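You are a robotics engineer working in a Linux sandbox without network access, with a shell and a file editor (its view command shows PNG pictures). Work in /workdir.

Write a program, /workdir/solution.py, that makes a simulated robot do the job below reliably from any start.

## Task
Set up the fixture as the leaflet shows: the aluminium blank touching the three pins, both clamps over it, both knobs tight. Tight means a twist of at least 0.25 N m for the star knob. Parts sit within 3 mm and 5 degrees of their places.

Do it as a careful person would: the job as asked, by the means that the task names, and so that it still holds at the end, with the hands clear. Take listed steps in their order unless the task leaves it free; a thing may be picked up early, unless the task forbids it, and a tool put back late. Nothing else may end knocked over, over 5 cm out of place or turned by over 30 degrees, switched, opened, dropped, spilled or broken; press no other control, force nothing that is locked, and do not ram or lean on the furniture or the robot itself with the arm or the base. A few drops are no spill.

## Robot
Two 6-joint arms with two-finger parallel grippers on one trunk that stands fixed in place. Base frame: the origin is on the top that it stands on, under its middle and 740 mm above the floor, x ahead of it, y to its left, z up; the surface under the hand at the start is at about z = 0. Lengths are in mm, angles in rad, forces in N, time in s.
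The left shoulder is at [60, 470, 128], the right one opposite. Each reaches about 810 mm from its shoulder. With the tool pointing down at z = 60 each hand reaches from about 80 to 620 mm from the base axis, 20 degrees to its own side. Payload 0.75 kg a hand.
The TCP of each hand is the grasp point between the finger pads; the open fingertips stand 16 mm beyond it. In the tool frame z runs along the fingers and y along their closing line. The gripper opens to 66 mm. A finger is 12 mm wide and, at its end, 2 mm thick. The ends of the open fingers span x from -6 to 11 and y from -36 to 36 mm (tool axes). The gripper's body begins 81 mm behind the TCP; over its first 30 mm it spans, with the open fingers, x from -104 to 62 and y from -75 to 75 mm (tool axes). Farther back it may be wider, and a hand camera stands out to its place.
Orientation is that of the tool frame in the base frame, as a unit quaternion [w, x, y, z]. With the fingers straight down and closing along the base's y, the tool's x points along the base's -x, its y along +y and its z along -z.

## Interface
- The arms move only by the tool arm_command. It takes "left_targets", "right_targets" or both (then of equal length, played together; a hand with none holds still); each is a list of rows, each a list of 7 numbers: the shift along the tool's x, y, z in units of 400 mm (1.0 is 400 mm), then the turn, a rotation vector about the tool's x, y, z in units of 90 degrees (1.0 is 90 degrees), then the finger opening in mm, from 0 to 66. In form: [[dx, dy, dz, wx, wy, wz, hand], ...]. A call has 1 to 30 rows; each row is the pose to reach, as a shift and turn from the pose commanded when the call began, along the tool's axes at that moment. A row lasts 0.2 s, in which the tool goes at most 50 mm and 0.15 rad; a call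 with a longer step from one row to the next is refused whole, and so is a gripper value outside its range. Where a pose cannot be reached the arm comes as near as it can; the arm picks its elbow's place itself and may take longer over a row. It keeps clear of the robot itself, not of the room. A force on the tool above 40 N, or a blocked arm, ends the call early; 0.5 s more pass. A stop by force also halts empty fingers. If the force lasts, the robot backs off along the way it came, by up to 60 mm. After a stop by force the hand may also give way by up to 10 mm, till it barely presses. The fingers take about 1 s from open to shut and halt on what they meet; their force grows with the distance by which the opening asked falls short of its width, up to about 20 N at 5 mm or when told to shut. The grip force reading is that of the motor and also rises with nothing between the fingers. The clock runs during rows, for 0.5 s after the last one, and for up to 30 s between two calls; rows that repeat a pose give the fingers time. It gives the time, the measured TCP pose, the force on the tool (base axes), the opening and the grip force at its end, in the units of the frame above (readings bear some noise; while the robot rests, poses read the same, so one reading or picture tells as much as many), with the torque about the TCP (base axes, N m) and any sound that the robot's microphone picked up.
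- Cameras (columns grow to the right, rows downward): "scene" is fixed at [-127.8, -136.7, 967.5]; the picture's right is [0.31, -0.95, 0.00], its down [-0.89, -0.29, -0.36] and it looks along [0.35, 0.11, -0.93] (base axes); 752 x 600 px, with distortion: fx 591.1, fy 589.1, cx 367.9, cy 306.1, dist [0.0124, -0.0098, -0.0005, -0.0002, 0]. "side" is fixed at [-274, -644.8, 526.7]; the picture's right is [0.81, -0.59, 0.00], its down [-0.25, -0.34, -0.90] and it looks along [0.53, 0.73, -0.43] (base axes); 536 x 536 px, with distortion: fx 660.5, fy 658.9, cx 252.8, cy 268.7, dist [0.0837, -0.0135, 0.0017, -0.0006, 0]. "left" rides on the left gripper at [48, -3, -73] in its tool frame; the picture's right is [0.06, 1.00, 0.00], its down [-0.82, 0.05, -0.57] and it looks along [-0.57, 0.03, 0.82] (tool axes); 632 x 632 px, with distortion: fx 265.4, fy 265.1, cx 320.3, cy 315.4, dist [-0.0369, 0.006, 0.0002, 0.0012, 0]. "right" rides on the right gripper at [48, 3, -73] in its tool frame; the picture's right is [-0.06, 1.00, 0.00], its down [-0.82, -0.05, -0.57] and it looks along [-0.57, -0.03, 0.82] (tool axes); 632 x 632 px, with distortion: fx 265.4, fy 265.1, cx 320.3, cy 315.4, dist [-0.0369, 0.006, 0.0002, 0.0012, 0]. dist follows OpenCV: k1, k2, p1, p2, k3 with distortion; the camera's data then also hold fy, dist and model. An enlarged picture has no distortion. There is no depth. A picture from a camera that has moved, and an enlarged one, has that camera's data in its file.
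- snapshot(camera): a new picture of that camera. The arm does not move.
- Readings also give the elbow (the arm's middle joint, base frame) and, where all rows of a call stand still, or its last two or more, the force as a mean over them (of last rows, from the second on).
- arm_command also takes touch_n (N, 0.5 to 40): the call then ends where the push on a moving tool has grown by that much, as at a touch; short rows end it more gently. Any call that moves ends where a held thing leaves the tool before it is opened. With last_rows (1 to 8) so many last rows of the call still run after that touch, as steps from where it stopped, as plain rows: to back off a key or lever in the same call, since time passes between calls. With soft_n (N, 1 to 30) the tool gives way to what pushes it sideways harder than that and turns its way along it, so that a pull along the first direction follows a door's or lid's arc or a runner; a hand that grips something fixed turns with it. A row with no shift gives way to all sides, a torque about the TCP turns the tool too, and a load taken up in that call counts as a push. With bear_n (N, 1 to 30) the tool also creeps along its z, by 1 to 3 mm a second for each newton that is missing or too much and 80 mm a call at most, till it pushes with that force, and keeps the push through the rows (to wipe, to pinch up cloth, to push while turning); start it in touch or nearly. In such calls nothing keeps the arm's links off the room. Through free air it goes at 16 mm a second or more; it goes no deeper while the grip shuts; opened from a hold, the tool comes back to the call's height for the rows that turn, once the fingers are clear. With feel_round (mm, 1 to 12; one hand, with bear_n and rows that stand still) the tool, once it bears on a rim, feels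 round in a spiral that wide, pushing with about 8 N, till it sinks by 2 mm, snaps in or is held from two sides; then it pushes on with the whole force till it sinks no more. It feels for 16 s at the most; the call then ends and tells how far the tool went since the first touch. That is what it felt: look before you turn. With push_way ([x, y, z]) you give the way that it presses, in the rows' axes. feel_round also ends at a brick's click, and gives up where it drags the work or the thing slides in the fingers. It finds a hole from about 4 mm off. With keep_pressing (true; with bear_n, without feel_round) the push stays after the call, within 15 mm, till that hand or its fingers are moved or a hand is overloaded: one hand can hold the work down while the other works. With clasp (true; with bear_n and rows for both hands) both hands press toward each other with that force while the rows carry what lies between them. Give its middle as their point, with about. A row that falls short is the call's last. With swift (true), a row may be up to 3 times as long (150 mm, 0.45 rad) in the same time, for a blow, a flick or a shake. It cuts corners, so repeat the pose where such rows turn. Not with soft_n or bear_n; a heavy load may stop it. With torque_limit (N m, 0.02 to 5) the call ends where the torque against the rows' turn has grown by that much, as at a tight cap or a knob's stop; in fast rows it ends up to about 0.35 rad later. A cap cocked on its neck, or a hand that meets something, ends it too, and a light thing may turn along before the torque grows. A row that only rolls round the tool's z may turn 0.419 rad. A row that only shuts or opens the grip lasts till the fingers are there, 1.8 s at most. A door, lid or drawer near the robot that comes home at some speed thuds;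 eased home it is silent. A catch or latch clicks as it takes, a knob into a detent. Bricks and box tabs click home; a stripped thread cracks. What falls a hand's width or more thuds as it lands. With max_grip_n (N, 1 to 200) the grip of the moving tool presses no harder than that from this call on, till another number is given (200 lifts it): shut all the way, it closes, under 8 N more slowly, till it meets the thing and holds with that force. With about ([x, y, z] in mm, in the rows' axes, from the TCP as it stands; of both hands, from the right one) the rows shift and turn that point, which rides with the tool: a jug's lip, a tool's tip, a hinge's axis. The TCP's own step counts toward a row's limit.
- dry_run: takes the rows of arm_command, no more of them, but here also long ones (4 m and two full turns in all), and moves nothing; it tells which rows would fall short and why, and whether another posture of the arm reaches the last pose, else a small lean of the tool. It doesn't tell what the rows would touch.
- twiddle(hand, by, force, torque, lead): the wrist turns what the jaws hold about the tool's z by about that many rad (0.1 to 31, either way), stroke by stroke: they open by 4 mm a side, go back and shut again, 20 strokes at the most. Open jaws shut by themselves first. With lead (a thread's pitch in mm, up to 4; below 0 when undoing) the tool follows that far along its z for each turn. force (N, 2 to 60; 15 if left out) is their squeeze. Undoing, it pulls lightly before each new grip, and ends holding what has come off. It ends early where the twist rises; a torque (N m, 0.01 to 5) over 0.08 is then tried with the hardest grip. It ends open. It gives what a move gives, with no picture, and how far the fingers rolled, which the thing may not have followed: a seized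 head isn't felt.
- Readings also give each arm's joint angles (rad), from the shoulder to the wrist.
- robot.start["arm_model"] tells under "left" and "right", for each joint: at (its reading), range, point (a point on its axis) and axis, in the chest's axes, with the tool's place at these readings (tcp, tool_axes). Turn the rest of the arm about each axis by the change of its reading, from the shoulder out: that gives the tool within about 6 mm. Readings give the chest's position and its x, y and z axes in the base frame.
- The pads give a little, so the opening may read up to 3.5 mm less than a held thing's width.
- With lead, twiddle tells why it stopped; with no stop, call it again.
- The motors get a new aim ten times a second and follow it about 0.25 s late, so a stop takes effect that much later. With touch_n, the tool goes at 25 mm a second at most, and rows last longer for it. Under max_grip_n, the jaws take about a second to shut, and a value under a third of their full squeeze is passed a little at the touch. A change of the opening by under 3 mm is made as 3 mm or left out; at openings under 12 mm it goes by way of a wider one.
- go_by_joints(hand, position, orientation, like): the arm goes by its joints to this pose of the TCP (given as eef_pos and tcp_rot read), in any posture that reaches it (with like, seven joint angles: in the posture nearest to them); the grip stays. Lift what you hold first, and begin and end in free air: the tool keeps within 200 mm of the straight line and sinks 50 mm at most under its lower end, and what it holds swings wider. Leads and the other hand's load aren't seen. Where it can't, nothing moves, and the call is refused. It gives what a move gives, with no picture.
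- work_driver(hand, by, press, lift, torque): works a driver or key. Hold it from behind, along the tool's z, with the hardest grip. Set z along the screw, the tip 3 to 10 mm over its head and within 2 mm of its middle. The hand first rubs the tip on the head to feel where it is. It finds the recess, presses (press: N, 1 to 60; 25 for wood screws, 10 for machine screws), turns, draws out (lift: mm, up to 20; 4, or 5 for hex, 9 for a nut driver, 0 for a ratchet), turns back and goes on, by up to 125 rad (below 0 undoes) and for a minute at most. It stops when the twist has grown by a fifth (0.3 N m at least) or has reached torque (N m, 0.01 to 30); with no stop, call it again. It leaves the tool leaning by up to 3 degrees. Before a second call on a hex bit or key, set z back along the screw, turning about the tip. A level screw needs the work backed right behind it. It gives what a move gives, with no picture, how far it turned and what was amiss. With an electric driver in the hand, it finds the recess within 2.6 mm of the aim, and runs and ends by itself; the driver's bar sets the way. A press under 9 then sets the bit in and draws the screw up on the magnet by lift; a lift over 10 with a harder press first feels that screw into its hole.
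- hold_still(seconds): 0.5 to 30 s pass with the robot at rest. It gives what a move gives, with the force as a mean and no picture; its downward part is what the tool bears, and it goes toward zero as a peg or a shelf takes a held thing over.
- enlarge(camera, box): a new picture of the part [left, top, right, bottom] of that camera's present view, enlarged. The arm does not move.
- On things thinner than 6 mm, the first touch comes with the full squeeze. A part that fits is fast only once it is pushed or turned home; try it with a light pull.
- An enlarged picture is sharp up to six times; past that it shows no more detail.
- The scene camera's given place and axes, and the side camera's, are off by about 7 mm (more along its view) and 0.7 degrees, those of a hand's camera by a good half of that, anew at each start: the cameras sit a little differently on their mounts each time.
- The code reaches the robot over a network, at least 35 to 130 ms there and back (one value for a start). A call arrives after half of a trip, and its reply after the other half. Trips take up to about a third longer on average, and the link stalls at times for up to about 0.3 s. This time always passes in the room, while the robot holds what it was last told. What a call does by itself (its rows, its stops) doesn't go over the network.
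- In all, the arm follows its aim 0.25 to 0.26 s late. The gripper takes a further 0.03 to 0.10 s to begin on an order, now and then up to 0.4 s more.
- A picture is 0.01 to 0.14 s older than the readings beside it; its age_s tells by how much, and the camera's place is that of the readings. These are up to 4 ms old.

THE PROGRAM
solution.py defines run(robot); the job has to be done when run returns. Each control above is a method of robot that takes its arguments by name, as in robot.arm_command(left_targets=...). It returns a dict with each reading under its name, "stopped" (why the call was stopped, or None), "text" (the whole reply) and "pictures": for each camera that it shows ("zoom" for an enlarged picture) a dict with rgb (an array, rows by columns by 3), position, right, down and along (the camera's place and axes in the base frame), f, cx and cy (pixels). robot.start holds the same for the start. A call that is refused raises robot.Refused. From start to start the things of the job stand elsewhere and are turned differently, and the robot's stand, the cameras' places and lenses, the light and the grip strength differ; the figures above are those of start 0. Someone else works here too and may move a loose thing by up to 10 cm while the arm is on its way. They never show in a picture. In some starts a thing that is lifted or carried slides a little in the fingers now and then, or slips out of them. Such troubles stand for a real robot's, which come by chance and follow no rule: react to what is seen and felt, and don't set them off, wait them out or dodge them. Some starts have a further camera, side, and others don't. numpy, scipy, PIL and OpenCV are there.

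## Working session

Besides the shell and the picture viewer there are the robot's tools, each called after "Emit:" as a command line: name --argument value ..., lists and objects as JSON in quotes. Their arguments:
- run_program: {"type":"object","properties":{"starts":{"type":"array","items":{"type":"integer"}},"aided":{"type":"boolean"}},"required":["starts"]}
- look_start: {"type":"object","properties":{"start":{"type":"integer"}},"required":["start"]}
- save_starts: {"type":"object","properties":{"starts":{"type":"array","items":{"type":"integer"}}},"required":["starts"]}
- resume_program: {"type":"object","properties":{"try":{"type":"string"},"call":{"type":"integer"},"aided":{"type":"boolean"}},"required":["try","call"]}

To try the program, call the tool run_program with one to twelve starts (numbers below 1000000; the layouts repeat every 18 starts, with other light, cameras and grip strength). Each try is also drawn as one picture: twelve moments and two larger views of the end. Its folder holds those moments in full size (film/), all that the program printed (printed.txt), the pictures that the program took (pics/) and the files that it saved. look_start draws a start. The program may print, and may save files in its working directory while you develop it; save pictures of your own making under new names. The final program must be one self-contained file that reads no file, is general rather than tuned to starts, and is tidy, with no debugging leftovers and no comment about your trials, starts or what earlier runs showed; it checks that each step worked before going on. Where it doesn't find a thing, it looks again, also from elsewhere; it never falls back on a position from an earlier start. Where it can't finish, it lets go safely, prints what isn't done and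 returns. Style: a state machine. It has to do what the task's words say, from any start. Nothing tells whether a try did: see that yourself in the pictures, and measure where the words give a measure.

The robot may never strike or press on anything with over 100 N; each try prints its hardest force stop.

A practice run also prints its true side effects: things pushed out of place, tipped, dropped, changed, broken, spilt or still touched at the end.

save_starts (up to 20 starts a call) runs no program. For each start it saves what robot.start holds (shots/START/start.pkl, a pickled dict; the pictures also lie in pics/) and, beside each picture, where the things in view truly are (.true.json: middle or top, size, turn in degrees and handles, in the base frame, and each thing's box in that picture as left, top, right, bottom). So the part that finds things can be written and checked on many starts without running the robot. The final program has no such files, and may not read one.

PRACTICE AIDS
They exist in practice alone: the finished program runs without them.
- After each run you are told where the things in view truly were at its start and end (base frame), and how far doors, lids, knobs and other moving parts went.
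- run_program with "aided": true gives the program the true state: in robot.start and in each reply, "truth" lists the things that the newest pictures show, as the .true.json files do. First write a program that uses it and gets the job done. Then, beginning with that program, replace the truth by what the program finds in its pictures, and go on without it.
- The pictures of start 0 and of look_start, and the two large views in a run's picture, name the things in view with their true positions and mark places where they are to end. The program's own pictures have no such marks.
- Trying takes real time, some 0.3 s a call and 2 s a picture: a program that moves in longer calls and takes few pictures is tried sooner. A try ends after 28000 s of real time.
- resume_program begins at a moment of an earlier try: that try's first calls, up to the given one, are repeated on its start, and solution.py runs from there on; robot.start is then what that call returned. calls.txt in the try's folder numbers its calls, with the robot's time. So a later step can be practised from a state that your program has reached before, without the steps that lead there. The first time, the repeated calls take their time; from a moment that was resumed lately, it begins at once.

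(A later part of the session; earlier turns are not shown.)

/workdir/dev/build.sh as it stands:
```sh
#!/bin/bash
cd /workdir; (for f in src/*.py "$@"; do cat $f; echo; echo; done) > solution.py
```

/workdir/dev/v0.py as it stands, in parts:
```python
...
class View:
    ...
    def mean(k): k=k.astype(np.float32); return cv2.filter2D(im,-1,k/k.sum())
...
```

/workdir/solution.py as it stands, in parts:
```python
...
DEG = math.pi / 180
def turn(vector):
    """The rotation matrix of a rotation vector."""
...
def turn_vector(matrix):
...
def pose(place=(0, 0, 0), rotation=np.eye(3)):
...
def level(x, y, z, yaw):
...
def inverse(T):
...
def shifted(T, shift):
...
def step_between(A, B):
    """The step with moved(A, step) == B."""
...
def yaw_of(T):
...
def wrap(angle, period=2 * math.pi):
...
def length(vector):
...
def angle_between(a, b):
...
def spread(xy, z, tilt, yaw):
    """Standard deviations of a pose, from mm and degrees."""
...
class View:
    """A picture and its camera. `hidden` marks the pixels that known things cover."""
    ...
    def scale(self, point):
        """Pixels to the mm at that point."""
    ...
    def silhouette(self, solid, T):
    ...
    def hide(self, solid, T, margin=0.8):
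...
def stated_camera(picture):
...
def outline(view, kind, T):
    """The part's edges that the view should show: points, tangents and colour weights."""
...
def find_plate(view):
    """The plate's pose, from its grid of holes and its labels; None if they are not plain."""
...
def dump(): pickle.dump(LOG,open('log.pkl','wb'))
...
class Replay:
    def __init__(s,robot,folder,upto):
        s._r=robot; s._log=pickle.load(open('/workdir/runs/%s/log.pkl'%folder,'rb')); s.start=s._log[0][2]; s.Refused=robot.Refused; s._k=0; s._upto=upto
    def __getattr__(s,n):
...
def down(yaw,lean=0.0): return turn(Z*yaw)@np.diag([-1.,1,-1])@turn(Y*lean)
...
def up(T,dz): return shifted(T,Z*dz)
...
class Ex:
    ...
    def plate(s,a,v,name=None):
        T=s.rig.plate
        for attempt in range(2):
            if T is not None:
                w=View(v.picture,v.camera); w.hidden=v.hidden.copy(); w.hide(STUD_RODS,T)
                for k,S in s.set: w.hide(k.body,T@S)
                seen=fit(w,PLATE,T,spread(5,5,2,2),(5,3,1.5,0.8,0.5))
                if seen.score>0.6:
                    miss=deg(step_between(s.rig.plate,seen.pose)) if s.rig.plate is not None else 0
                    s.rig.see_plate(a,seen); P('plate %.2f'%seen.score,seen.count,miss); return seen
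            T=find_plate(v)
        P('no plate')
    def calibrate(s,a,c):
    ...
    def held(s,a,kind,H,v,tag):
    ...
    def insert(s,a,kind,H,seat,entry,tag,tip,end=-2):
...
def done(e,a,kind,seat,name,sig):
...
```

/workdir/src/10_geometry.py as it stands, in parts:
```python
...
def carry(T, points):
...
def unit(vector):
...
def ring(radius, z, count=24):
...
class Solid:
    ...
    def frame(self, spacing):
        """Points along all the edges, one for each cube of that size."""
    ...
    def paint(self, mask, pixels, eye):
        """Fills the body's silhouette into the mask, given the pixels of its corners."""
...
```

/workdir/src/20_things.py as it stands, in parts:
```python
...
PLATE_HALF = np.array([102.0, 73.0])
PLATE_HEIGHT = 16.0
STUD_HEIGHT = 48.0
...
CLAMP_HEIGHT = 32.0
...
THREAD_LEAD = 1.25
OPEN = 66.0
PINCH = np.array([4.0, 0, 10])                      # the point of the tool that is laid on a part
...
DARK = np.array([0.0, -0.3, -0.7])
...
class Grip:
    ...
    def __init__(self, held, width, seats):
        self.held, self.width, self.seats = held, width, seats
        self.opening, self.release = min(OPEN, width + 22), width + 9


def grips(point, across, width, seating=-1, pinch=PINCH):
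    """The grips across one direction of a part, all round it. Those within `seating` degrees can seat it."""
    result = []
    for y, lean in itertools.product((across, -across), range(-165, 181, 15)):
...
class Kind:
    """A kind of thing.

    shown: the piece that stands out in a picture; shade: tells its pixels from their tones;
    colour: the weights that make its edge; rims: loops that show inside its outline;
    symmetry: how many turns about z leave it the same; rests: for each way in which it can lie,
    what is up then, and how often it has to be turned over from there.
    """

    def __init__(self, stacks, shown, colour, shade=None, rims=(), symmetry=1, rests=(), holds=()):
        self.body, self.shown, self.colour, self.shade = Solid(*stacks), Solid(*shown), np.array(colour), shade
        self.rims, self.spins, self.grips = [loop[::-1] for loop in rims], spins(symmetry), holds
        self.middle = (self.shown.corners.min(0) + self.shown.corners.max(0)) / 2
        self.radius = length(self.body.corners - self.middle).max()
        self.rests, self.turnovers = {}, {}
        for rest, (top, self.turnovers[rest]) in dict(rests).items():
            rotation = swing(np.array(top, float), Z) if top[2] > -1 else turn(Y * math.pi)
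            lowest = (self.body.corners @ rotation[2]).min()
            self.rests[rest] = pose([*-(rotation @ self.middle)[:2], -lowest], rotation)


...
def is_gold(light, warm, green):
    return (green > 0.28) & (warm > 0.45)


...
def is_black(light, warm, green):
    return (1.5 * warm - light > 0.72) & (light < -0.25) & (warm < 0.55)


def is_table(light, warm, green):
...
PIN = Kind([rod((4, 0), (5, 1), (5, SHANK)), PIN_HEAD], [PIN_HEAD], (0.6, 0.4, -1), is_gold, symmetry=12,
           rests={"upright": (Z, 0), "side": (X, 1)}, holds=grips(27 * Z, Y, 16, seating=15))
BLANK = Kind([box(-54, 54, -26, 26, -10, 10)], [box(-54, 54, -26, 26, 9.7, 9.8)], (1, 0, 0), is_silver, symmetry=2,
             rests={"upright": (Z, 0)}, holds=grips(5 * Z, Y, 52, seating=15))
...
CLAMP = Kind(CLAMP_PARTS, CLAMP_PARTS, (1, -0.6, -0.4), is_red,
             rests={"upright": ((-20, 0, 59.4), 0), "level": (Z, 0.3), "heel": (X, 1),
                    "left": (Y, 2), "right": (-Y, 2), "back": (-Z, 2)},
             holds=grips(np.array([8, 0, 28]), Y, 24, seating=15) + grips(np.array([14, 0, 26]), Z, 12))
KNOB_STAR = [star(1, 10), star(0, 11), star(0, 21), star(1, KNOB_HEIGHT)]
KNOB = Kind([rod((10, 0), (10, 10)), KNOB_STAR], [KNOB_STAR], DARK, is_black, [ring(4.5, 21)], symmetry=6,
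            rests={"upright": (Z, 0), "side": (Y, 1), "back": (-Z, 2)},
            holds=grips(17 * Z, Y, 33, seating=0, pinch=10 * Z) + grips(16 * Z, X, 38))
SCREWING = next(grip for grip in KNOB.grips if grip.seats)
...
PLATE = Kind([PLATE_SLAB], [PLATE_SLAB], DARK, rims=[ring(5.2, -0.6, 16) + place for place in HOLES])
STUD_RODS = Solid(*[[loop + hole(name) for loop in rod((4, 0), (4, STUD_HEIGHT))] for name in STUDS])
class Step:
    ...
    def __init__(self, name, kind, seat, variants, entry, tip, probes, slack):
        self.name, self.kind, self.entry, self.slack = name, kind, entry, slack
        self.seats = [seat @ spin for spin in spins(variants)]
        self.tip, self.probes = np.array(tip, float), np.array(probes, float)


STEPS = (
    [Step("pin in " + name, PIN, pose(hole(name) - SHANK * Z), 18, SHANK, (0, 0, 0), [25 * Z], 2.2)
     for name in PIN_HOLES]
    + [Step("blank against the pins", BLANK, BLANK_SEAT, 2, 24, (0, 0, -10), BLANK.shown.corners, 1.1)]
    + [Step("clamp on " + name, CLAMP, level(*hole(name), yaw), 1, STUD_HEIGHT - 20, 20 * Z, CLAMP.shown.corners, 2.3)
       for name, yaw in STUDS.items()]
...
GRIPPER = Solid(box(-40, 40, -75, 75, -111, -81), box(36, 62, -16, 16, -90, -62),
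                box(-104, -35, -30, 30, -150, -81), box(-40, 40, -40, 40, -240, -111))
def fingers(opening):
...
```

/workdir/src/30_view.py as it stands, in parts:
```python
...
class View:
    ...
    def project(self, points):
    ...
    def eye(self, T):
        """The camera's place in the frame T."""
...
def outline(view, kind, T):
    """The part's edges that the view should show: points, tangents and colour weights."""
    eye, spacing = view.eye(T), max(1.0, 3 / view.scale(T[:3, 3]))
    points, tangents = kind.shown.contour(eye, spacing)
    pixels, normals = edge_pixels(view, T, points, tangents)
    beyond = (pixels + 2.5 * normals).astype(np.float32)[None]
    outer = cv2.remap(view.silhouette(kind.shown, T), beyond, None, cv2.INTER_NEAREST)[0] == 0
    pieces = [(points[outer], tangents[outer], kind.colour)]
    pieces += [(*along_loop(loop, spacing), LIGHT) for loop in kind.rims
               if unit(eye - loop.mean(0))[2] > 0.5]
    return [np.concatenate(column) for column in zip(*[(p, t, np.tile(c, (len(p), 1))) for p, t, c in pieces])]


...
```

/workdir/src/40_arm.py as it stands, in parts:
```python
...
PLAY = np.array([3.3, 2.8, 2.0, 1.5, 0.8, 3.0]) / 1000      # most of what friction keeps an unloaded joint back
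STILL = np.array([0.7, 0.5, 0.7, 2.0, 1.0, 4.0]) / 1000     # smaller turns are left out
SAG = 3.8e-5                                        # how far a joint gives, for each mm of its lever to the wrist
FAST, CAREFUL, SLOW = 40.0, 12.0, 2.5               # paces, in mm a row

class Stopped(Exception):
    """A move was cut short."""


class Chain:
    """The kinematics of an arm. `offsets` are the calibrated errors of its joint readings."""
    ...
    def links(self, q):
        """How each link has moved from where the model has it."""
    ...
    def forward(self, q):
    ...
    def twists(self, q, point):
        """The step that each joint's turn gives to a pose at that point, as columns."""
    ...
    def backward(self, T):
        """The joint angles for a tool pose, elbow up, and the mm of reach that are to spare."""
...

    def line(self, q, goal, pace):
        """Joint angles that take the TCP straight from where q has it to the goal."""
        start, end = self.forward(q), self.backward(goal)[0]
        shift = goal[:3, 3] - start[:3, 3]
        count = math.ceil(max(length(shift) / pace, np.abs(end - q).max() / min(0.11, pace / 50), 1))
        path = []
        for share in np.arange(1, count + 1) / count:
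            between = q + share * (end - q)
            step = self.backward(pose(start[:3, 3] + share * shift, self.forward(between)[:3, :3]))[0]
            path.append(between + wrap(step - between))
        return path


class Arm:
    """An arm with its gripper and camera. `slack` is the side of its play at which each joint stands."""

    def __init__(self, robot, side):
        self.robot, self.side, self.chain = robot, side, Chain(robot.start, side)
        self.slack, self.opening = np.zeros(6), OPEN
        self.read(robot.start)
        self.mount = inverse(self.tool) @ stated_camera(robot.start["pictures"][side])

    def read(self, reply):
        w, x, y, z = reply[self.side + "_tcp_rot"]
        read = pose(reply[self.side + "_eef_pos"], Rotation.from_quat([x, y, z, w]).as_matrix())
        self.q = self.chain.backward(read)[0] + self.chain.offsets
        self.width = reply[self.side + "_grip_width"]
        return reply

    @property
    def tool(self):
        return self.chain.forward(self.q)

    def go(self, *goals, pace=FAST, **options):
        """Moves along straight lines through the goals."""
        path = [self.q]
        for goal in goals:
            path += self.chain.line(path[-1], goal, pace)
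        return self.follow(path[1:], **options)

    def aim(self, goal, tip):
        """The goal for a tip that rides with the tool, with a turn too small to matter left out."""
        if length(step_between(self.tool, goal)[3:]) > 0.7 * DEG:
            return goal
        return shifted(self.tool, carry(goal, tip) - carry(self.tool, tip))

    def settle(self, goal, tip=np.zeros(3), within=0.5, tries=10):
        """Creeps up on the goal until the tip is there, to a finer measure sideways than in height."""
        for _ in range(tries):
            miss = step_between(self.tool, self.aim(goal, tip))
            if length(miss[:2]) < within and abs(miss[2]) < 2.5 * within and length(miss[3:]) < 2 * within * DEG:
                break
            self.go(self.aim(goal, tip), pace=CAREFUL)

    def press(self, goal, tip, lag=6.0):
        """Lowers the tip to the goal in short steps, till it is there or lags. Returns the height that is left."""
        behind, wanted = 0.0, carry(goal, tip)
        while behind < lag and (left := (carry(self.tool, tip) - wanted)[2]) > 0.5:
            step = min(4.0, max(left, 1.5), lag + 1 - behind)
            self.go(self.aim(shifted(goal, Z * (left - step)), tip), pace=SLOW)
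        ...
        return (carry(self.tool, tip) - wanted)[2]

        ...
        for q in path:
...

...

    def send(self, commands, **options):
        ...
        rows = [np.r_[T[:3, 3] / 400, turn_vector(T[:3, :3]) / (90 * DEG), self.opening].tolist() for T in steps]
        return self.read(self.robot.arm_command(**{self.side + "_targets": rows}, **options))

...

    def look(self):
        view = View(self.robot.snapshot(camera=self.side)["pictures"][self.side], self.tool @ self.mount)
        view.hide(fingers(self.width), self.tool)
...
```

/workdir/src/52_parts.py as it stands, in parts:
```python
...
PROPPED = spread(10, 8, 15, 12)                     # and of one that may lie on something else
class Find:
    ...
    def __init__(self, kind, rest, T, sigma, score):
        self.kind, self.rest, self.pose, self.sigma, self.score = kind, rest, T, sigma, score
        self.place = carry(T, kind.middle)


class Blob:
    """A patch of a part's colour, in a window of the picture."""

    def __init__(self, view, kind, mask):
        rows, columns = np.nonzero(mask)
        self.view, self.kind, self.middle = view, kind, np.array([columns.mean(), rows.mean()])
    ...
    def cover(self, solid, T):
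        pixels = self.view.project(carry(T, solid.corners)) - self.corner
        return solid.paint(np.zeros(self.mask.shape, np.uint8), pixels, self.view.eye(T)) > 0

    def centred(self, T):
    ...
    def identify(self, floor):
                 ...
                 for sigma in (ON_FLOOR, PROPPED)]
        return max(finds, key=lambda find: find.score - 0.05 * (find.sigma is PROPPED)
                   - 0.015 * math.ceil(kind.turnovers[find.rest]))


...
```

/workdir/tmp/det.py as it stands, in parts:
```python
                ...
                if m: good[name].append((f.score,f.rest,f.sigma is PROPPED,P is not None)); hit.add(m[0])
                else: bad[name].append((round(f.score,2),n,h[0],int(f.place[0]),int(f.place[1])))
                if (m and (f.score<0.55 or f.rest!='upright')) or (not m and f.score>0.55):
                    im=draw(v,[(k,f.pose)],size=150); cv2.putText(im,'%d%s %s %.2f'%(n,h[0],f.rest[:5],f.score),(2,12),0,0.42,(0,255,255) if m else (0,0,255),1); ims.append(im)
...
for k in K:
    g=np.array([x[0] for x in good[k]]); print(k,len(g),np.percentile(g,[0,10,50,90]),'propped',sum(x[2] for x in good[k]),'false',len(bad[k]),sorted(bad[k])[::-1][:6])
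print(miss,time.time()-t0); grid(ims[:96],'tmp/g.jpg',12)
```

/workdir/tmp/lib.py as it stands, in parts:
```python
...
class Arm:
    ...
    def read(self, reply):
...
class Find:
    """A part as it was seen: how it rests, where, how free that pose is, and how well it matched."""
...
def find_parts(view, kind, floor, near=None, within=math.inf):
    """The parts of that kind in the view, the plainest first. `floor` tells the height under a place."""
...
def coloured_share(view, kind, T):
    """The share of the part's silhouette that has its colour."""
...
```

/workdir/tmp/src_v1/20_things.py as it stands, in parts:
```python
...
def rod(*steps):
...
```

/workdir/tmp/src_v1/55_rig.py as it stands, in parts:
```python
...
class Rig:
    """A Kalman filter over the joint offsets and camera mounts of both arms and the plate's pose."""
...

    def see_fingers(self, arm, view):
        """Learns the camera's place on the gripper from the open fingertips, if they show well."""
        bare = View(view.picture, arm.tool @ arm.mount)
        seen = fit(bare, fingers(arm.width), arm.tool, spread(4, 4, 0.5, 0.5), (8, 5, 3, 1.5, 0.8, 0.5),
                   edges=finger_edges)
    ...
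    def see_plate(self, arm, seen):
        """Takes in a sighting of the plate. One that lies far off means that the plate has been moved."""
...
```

View /workdir/tmp/g.jpg

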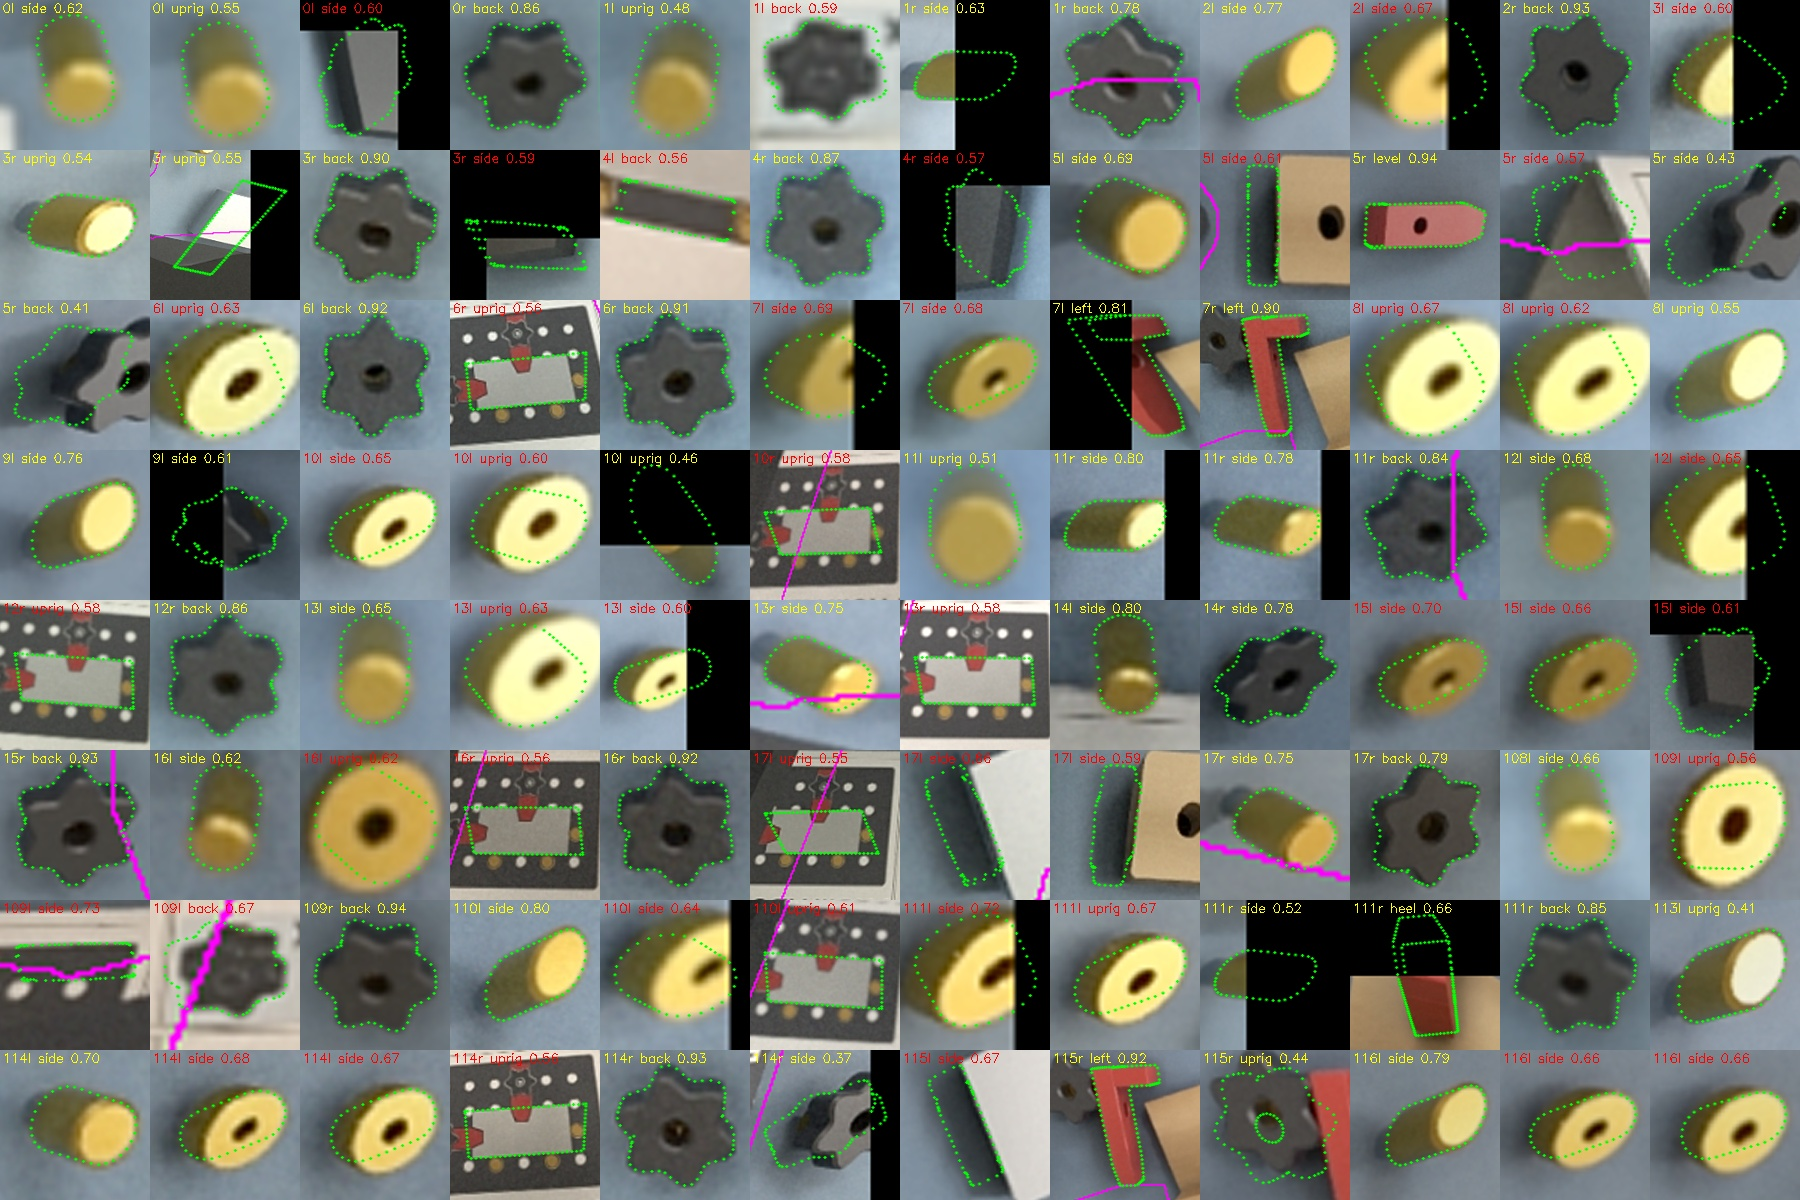

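```bash
cd /workdir && python3 - <<'EOF'
p='/workdir/src/20_things.py'; s=open(p).read()
s=s.replace("    return (green > 0.28) & (warm > 0.45)","    return (warm > 0.3) & (green > 0.28 * warm + 0.03 - 0.5 * np.clip(light - 0.3, 0, 0.2))")
s=s.replace("    return (1.5 * warm - light > 0.72) & (light < -0.25) & (warm < 0.55)","    return ((1.5 * warm - light > 0.72) | (warm > 0.17)) & (light < -0.05) & (warm < 0.5) & (abs(green) < 0.17)")
s=s.replace("KNOB = Kind([rod((10, 0), (10, 10)), KNOB_STAR], [KNOB_STAR], DARK, is_black, [ring(4.5, 21)], symmetry=6,\n","KNOB = Kind([rod((10, 0), (10, 10)), KNOB_STAR], [KNOB_STAR], DARK, is_black,\n            rims=[ring(4.5, 21), ring(4.5, 1)[::-1]], symmetry=6,\n")
s=s.replace("rims: loops that show inside its outline;","rims: the mouths of its holes;")
open(p,'w').write(s)
p='/workdir/src/30_view.py'; s=open(p).read()
s=s.replace("               if unit(eye - loop.mean(0))[2] > 0.5]","               if unit(eye - loop.mean(0)) @ unit(np.cross(loop[1] - loop[0], loop[0] - loop[-1])) > 0.5]")
open(p,'w').write(s)
p='/workdir/src/52_parts.py'; s=open(p).read()
s=s.replace('''        return max(finds, key=lambda find: find.score - 0.05 * (find.sigma is PROPPED)
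                   - 0.015 * math.ceil(kind.turnovers[find.rest]))
''','''        return max(finds, key=lambda find: find.score - find.oddness(floor))
''')
s=s.replace('''        self.place = carry(T, kind.middle)
''','''        self.place = carry(T, kind.middle)

    def oddness(self, floor):
        """What speaks against it: lying otherwise than upright, propped up, or sunk into the floor."""
        gap = carry(self.pose, self.kind.body.corners)[:, 2].min() - floor
        return (0.03 * min(self.kind.turnovers[self.rest], 1) + 0.05 * (self.sigma is PROPPED)
                + 0.025 * max(-gap - 2.5, 0) + 0.006 * max(gap - 2.5, 0))
''')
open(p,'w').write(s)
EOF
sed -i "s/if (m and (f.score<0.55 or f.rest!='upright')) or (not m and f.score>0.55):/if (m and (f.score<0.68)) or (not m and f.score>0.62):/; s/round(f.score,2),n/round(float(f.score),2),n/; s/'propped',sum/'not upright',sum(x[1]!='upright' for x in good[k]),'propped',sum/" tmp/det.py; python3 tmp/det.py
```

```text
locating pin 78 [0.38 0.61 0.71 0.82] not upright 14 propped 23 false 57 [(0.72, 118, 'l', 332, 438), (0.72, 111, 'l', 323, 458), (0.72, 12, 'l', 346, 457), (0.7, 118, 'l', 323, 374), (0.7, 1, 'l', 266, 464), (0.68, 114, 'l', 328, 546)]
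aluminium blank 36 [0.51 0.76 0.95 0.98] not upright 0 propped 1 false 44 [(0.55, 113, 'l', 592, -8), (0.54, 121, 'r', 579, -211), (0.53, 16, 'r', 603, 83), (0.53, 4, 'r', 566, -132), (0.52, 111, 'r', 580, -260), (0.52, 3, 'r', 580, -253)]
strap clamp 46 [0.54 0.8  0.91 0.95] not upright 6 propped 1 false 17 [(0.79, 125, 'l', 148, -139), (0.72, 122, 'l', 333, -349), (0.43, 1, 'r', 579, 151), (0.4, 14, 'l', 615, -23), (0.39, 9, 'l', 547, 58), (0.38, 114, 'r', 611, 50)]
star knob 76 [0.42 0.62 0.83 0.9 ] not upright 4 propped 2 false 149 [(0.72, 109, 'l', 468, 12), (0.69, 115, 'l', 361, 226), (0.68, 17, 'l', 396, 105), (0.64, 110, 'l', 580, 185), (0.63, 109, 'l', 591, 184), (0.61, 15, 'l', 158, 424)]
[(1, 'left', 'strap clamp', [11, 183, 59, 240]), (1, 'left', 'star knob', [41, 175, 79, 208]), (6, 'right', 'strap clamp', [435, 241, 471, 264])] 105.79375338554382
```

View /workdir/tmp/g.jpg

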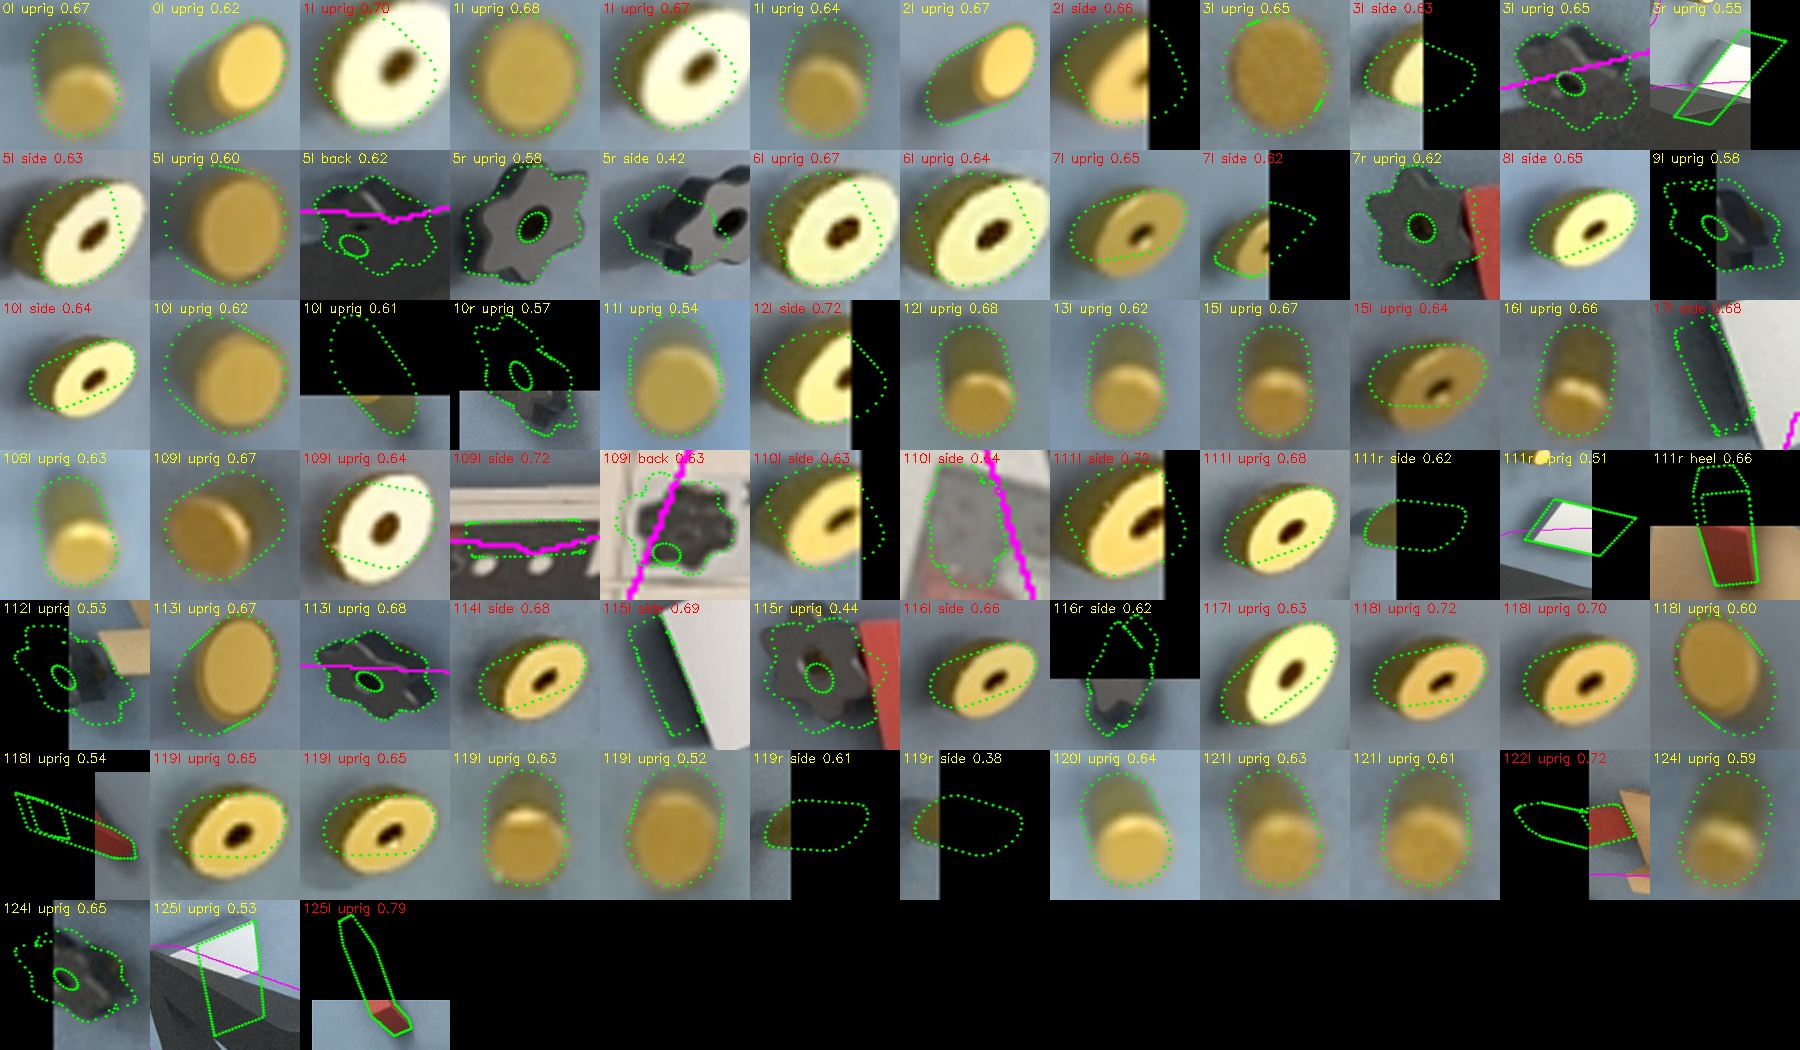

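```bash
cd /workdir && python3 - <<'EOF'
p='/workdir/src/52_parts.py'; s=open(p).read()
s=s.replace('''        pixels = self.view.project(carry(T, solid.corners)) - self.corner
        return solid.paint(np.zeros(self.mask.shape, np.uint8), pixels, self.view.eye(T)) > 0
''','''        """The silhouette in the window, less the half pixel all round that painting adds."""
        pixels = self.view.project(carry(T, solid.corners)) - self.corner - 0.5
        painted = solid.paint(np.zeros(self.mask.shape, np.uint8), pixels, self.view.eye(T))
        return cv2.erode(painted, np.ones((2, 2), np.uint8)) > 0
''')
open(p,'w').write(s)
EOF
sed -i "s/f.score<0.68/f.score<0.66/" tmp/det.py; python3 tmp/det.py
```

```text
locating pin 78 [0.53 0.69 0.8  0.88] not upright 11 propped 25 false 57 [(0.7, 111, 'l', 322, 457), (0.69, 1, 'l', 278, 527), (0.69, 1, 'l', 266, 464), (0.67, 125, 'l', 321, 378), (0.67, 118, 'l', 331, 438), (0.67, 110, 'l', 328, 384)]
aluminium blank 36 [0.53 0.78 0.94 0.97] not upright 0 propped 1 false 44 [(0.67, 117, 'l', 565, 88), (0.56, 113, 'l', 592, -8), (0.55, 121, 'r', 579, -211), (0.55, 16, 'r', 603, 83), (0.54, 10, 'r', 575, -297), (0.53, 125, 'l', 616, -95)]
strap clamp 47 [0.52 0.77 0.88 0.93] not upright 9 propped 2 false 16 [(0.79, 125, 'l', 148, -139), (0.42, 1, 'r', 571, 148), (0.41, 14, 'l', 615, -23), (0.41, 9, 'l', 547, 58), (0.4, 114, 'r', 611, 50), (0.37, 122, 'l', 632, -18)]
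star knob 76 [0.42 0.65 0.87 0.94] not upright 2 propped 3 false 149 [(0.76, 109, 'l', 467, 13), (0.73, 110, 'l', 579, 186), (0.73, 4, 'l', 629, 32), (0.67, 117, 'l', 610, 85), (0.66, 5, 'r', 497, -192), (0.66, 1, 'l', 601, 229)]
[(1, 'left', 'strap clamp', [11, 183, 59, 240]), (1, 'left', 'star knob', [41, 175, 79, 208]), (6, 'right', 'strap clamp', [435, 241, 471, 264])] 71.6022720336914
```

```bash
cd /workdir && python3 - <<'EOF'
p='/workdir/src/40_arm.py'; s=open(p).read()
s=s[:s.index('class Arm:')].replace('''class Stopped(Exception):
    """A move was cut short."""
''','''class Trouble(Exception):
    """Something did not go as planned."""


class Stopped(Trouble):
    """A move was cut short."""
''').replace('''    def line(self, q, goal, pace):
        """Joint angles that take the TCP straight from where q has it to the goal."""
        start, end = self.forward(q), self.backward(goal)[0]
        shift = goal[:3, 3] - start[:3, 3]
        count = math.ceil(max(length(shift) / pace, np.abs(end - q).max() / min(0.11, pace / 50), 1))
        path = []
        for share in np.arange(1, count + 1) / count:
            between = q + share * (end - q)
            step = self.backward(pose(start[:3, 3] + share * shift, self.forward(between)[:3, :3]))[0]
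            path.append(between + wrap(step - between))
        return path
''','''    def room(self, q):
        """The least angle that any joint is from its stop."""
        return min((q - self.limits[:, 0]).min(), (self.limits[:, 1] - q).min())

    def outward(self, T):
        """The level way from the shoulder to the wrist, with the tool at T."""
        return (carry(T @ inverse(self.home), self.wrist) - self.shoulder) * [1, 1, 0]

    def path(self, q, goals, pace):
        """Joint angles that take the TCP along straight lines from where q has it through the goals."""
        path = [q]
        for goal in goals:
            q = path[-1]
            start, end = self.forward(q), self.backward(goal)[0]
            shift = goal[:3, 3] - start[:3, 3]
            count = math.ceil(max(length(shift) / pace, np.abs(end - q).max() / min(0.11, pace / 50), 1))
            for share in np.arange(1, count + 1) / count:
                between = q + share * (end - q)
                step = self.backward(pose(start[:3, 3] + share * shift, self.forward(between)[:3, :3]))[0]
                path.append(between + wrap(step - between))
        return path[1:]
''')
s+='''class Arm:
    """An arm with its gripper and camera. `slack` is the side of its play at which each joint stands."""

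    def __init__(self, robot, side):
        self.robot, self.side, self.chain = robot, side, Chain(robot.start, side)
        self.slack, self.opening, self.strain = np.zeros(6), OPEN, 0.0
        self.read(robot.start)
        self.mount = inverse(self.tool) @ stated_camera(robot.start["pictures"][side])
        self.sign = np.sign(self.chain.shoulder[1])
        self.parking = pose(self.chain.shoulder * [1, 1, 0] + [220, 0, 280], down(0))

    def read(self, reply):
        w, x, y, z = reply[self.side + "_tcp_rot"]
        read = pose(reply[self.side + "_eef_pos"], Rotation.from_quat([x, y, z, w]).as_matrix())
        self.q = self.chain.backward(read)[0] + self.chain.offsets
        self.width, self.force = reply[self.side + "_grip_width"], np.array(reply[self.side + "_force"])
        self.twist = reply[self.side + "_moment"][2]

    @property
    def tool(self):
        return self.chain.forward(self.q)

    def go(self, *goals, pace=FAST):
        """Moves along straight lines through the goals."""
        self.follow(self.chain.path(self.q, goals, pace))

    def aim(self, goal, tip):
        """The goal for a tip that rides with the tool, with a turn too small to matter left out."""
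        if length(step_between(self.tool, goal)[3:]) > 0.7 * DEG:
            return goal
        return shifted(self.tool, carry(goal, tip) - carry(self.tool, tip))

    def settle(self, goal, tip=PINCH, within=0.5):
        """Creeps up on the goal until the tip is there, to a finer measure sideways than in height."""
        for slack in within * np.array([1, 1, 1, 1.2, 1.4, 1.6, 1.8, 2.0]):
            miss = step_between(self.tool, self.aim(goal, tip))
            if length(miss[:2]) < slack and abs(miss[2]) < 2.5 * slack and length(miss[3:]) < 2 * slack * DEG:
                break
            self.go(self.aim(goal, tip), pace=CAREFUL)

    def press(self, goal, tip=PINCH, lag=6.0):
        """Lowers the tip to the goal in short steps, till it is there or bears on something.

        The arm gives like a spring, so it bears the harder the more it lags. Returns the height that is left.
        """
        def left():
            return (carry(self.tool, tip) - carry(goal, tip))[2]

        self.strain, free = 0.0, math.inf
        for _ in range(40):
            before = left()
            if before < 0.5 or self.strain > lag + 4 or (self.strain >= lag and self.force[2] - free > 0.8 * lag):
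                break
            step = min(4.0, max(before, 1.5), max(lag + 1 - self.strain, 1.5))
            self.go(self.aim(up(goal, before - step), tip), pace=SLOW)
            self.strain, free = max(0.0, self.strain + step - 1.25 * (before - left())), min(free, self.force[2], 3)
        return left()

    def ease(self):
        """Takes back most of the lag that `press` has left, without moving."""
        if self.strain > 2:
            self.send([self.q] + [self.chain.backward(up(self.tool, self.strain - 1))[0]] * 2)
        self.strain = 0.0

    def roll(self, angle, pace=0.4, **options):
        """Turns the last joint alone."""
        way = math.copysign(1, angle)
        angle += (way - self.slack[5]) * PLAY[5]
        self.slack[5] = way
        shares = np.linspace(0, 1, math.ceil(abs(angle) / pace) + 1)
        self.send([self.q + np.eye(6)[5] * angle * share for share in [*shares, 1]], **options)

    def follow(self, path):
        """Runs through joint angles, with each command ahead of its joint by the sag and the play."""
        way = np.where(np.abs(np.array(path) - self.q).max(0) > STILL, self.slack, 0)
        reached, commands = self.q, [self.command(self.q, self.slack)]
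        for q in path:
            moving = np.abs(q - reached) > STILL
            way, reached = np.where(moving, np.sign(q - reached), way), np.where(moving, q, reached)
            command = self.command(reached, way)
            step = step_between(self.chain.forward(commands[-1]), self.chain.forward(command))
            count = math.ceil(max(length(step[:3]) / 47, length(step[3:]) / 0.14, 1))
            commands += list(np.linspace(commands[-1], command, count + 1)[1:])
        commands += [commands[-1]] * 2
        self.slack = way
        for first in range(0, len(commands) - 1, 30):
            self.send(commands[first:first + 31])

    def command(self, q, slack):
        sag = SAG * self.chain.twists(q, carry(self.chain.links(q)[3], self.chain.wrist))[2]
        return q + sag + slack * (PLAY + 0.28 * np.abs(sag))

    def rows(self, commands):
        """The rows that lead from the first of these joint angles through the others."""
        poses = [self.chain.forward(q - self.chain.offsets) for q in commands]
        steps = [inverse(poses[0]) @ T for T in poses[1:]]
        return {self.side + "_targets": [
            np.r_[T[:3, 3] / 400, turn_vector(T[:3, :3]) / (90 * DEG), self.opening].tolist() for T in steps]}

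    def send(self, commands, **options):
        reply = self.robot.arm_command(**self.rows(commands), **options)
        self.read(reply)
        if reply["stopped"]:
            self.slack, self.strain = np.zeros(6), 0.0
            raise Stopped(reply["stopped"])

    def reaches(self, goal):
        """Whether the robot itself agrees that the tool can come down to the goal."""
        over, there = (self.chain.backward(T)[0] for T in (up(goal, 30), goal))
        return "fall short" not in self.robot.dry_run(**self.rows([*np.linspace(self.q, over, 7), there]))["text"]

    def grip(self, opening):
        self.opening = float(opening)
        self.send([self.q] * 4)


class Shot:
    """A hand camera's picture with the readings it was taken at, so that it follows later calibration."""

    def __init__(self, arm):
        self.arm, self.q, self.width = arm, arm.q, arm.width
        self.picture = arm.robot.snapshot(camera=arm.side)["pictures"][arm.side]

    @property
    def tool(self):
        return self.arm.chain.forward(self.q)

    def view(self, covers=(), margin=0.8):
        """The view, with the fingers and the given solids hidden."""
        view = View(self.picture, self.tool @ self.arm.mount)
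        for solid, T in [(fingers(self.width), self.tool), *covers]:
            view.hide(solid, T, margin)
        return view
'''
open(p,'w').write(s)
p='/workdir/src/55_rig.py'; s=open(p).read()
s=s.replace('''    def see_fingers(self, arm, view):
        """Learns the camera's place on the gripper from the open fingertips, if they show well."""
        bare = View(view.picture, arm.tool @ arm.mount)
''','''    def see_fingers(self, arm, picture):
        """Learns the camera's place on the gripper from the open fingertips, if they show well."""
        bare = View(picture, arm.tool @ arm.mount)
''')
open(p,'w').write(s)
EOF
cat > src/60_terrain.py <<'EOF'
# ---------------------------------------------------------------- what is in the way

CELL = 2.0
MAP_CORNER = np.array([-160.0, -720.0])
MAP_PLACES = np.stack(np.meshgrid(np.arange(470), np.arange(720), indexing="ij"), -1) * CELL + MAP_CORNER
CLUTTER_HEIGHT = 38.0                               # assumed for whatever is not the bare table
LEAFLET_ZONE, LEAFLET_SLOPE, LEAFLET_HEIGHT = 400.0, 2.0, 270.0
POST = ((55, 45), (46, 70), (34, 110), (26, 600))   # the radius and height of each tier
ARM_BASE = ((105, 20), (65, 80), (48, 170))
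RADII = np.array([0, 2, 4, 7, 10, 15, 22])          # the clearances that are told apart
NOTHING = -100.0


def disc(radius):
    size = 2 * round(radius / CELL) + 1
    return cv2.getStructuringElement(cv2.MORPH_ELLIPSE, (size, size))


def cells(points):
    index = np.round((np.asarray(points)[..., :2] - MAP_CORNER) / CELL).astype(int)
    return tuple(np.moveaxis(np.clip(index, 0, np.array(MAP_PLACES.shape[:2]) - 1), -1, 0))


class Terrain:
    """Height maps of the table: `firm` has what is known, `loose` also whatever was not seen to be bare."""

    def __init__(self, arms):
        self.clutter = np.ones(MAP_PLACES.shape[:2], bool)
        self.robot = np.full(self.clutter.shape, NOTHING, np.float32)
        for centre, tiers in [(np.zeros(2), POST)] + [(arm.chain.shoulder[:2], ARM_BASE) for arm in arms]:
            for radius, height in tiers:
                self.robot[length(MAP_PLACES - centre) < radius] = height
        self.build([])

    def see(self, view, known, around=None):
        """Clears what shows as bare table or as a known solid. Around a place, a close view also adds clutter."""
        bare = is_table(*view.tones)
        for solid, T in known:
            bare |= cv2.dilate(view.silhouette(solid, T), disc(5 * view.scale(T[:3, 3]))) > 0
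        shown = np.where(view.hidden > 0, 0, np.where(bare, 1, 2)).astype(np.uint8)
        places = np.dstack([MAP_PLACES, np.zeros(self.clutter.shape)])
        pixels = np.clip(view.project(places), -1e4, 1e4).astype(np.float32)
        shown = cv2.remap(shown, pixels, None, cv2.INTER_NEAREST)
        shown[unit(view.camera[:3, 3] - places)[..., 2] < 0.55] = 0
        if around is not None:
            shown[length(MAP_PLACES - around[:2]) > 90] = 0
            self.clutter |= cv2.morphologyEx((shown == 2).astype(np.uint8), cv2.MORPH_OPEN, disc(2)) > 0
        self.clutter &= shown != 1

    def build(self, known):
        """Makes the maps, with a copy grown by each of the radii. Broad clutter at the back is a leaflet."""
        clutter = cv2.morphologyEx(self.clutter.astype(np.uint8), cv2.MORPH_OPEN, disc(2))
        back = clutter * (MAP_PLACES[..., 0] > LEAFLET_ZONE)
        self.leaflets = cv2.morphologyEx(back, cv2.MORPH_OPEN, np.ones((65, 65), np.uint8)) > 0
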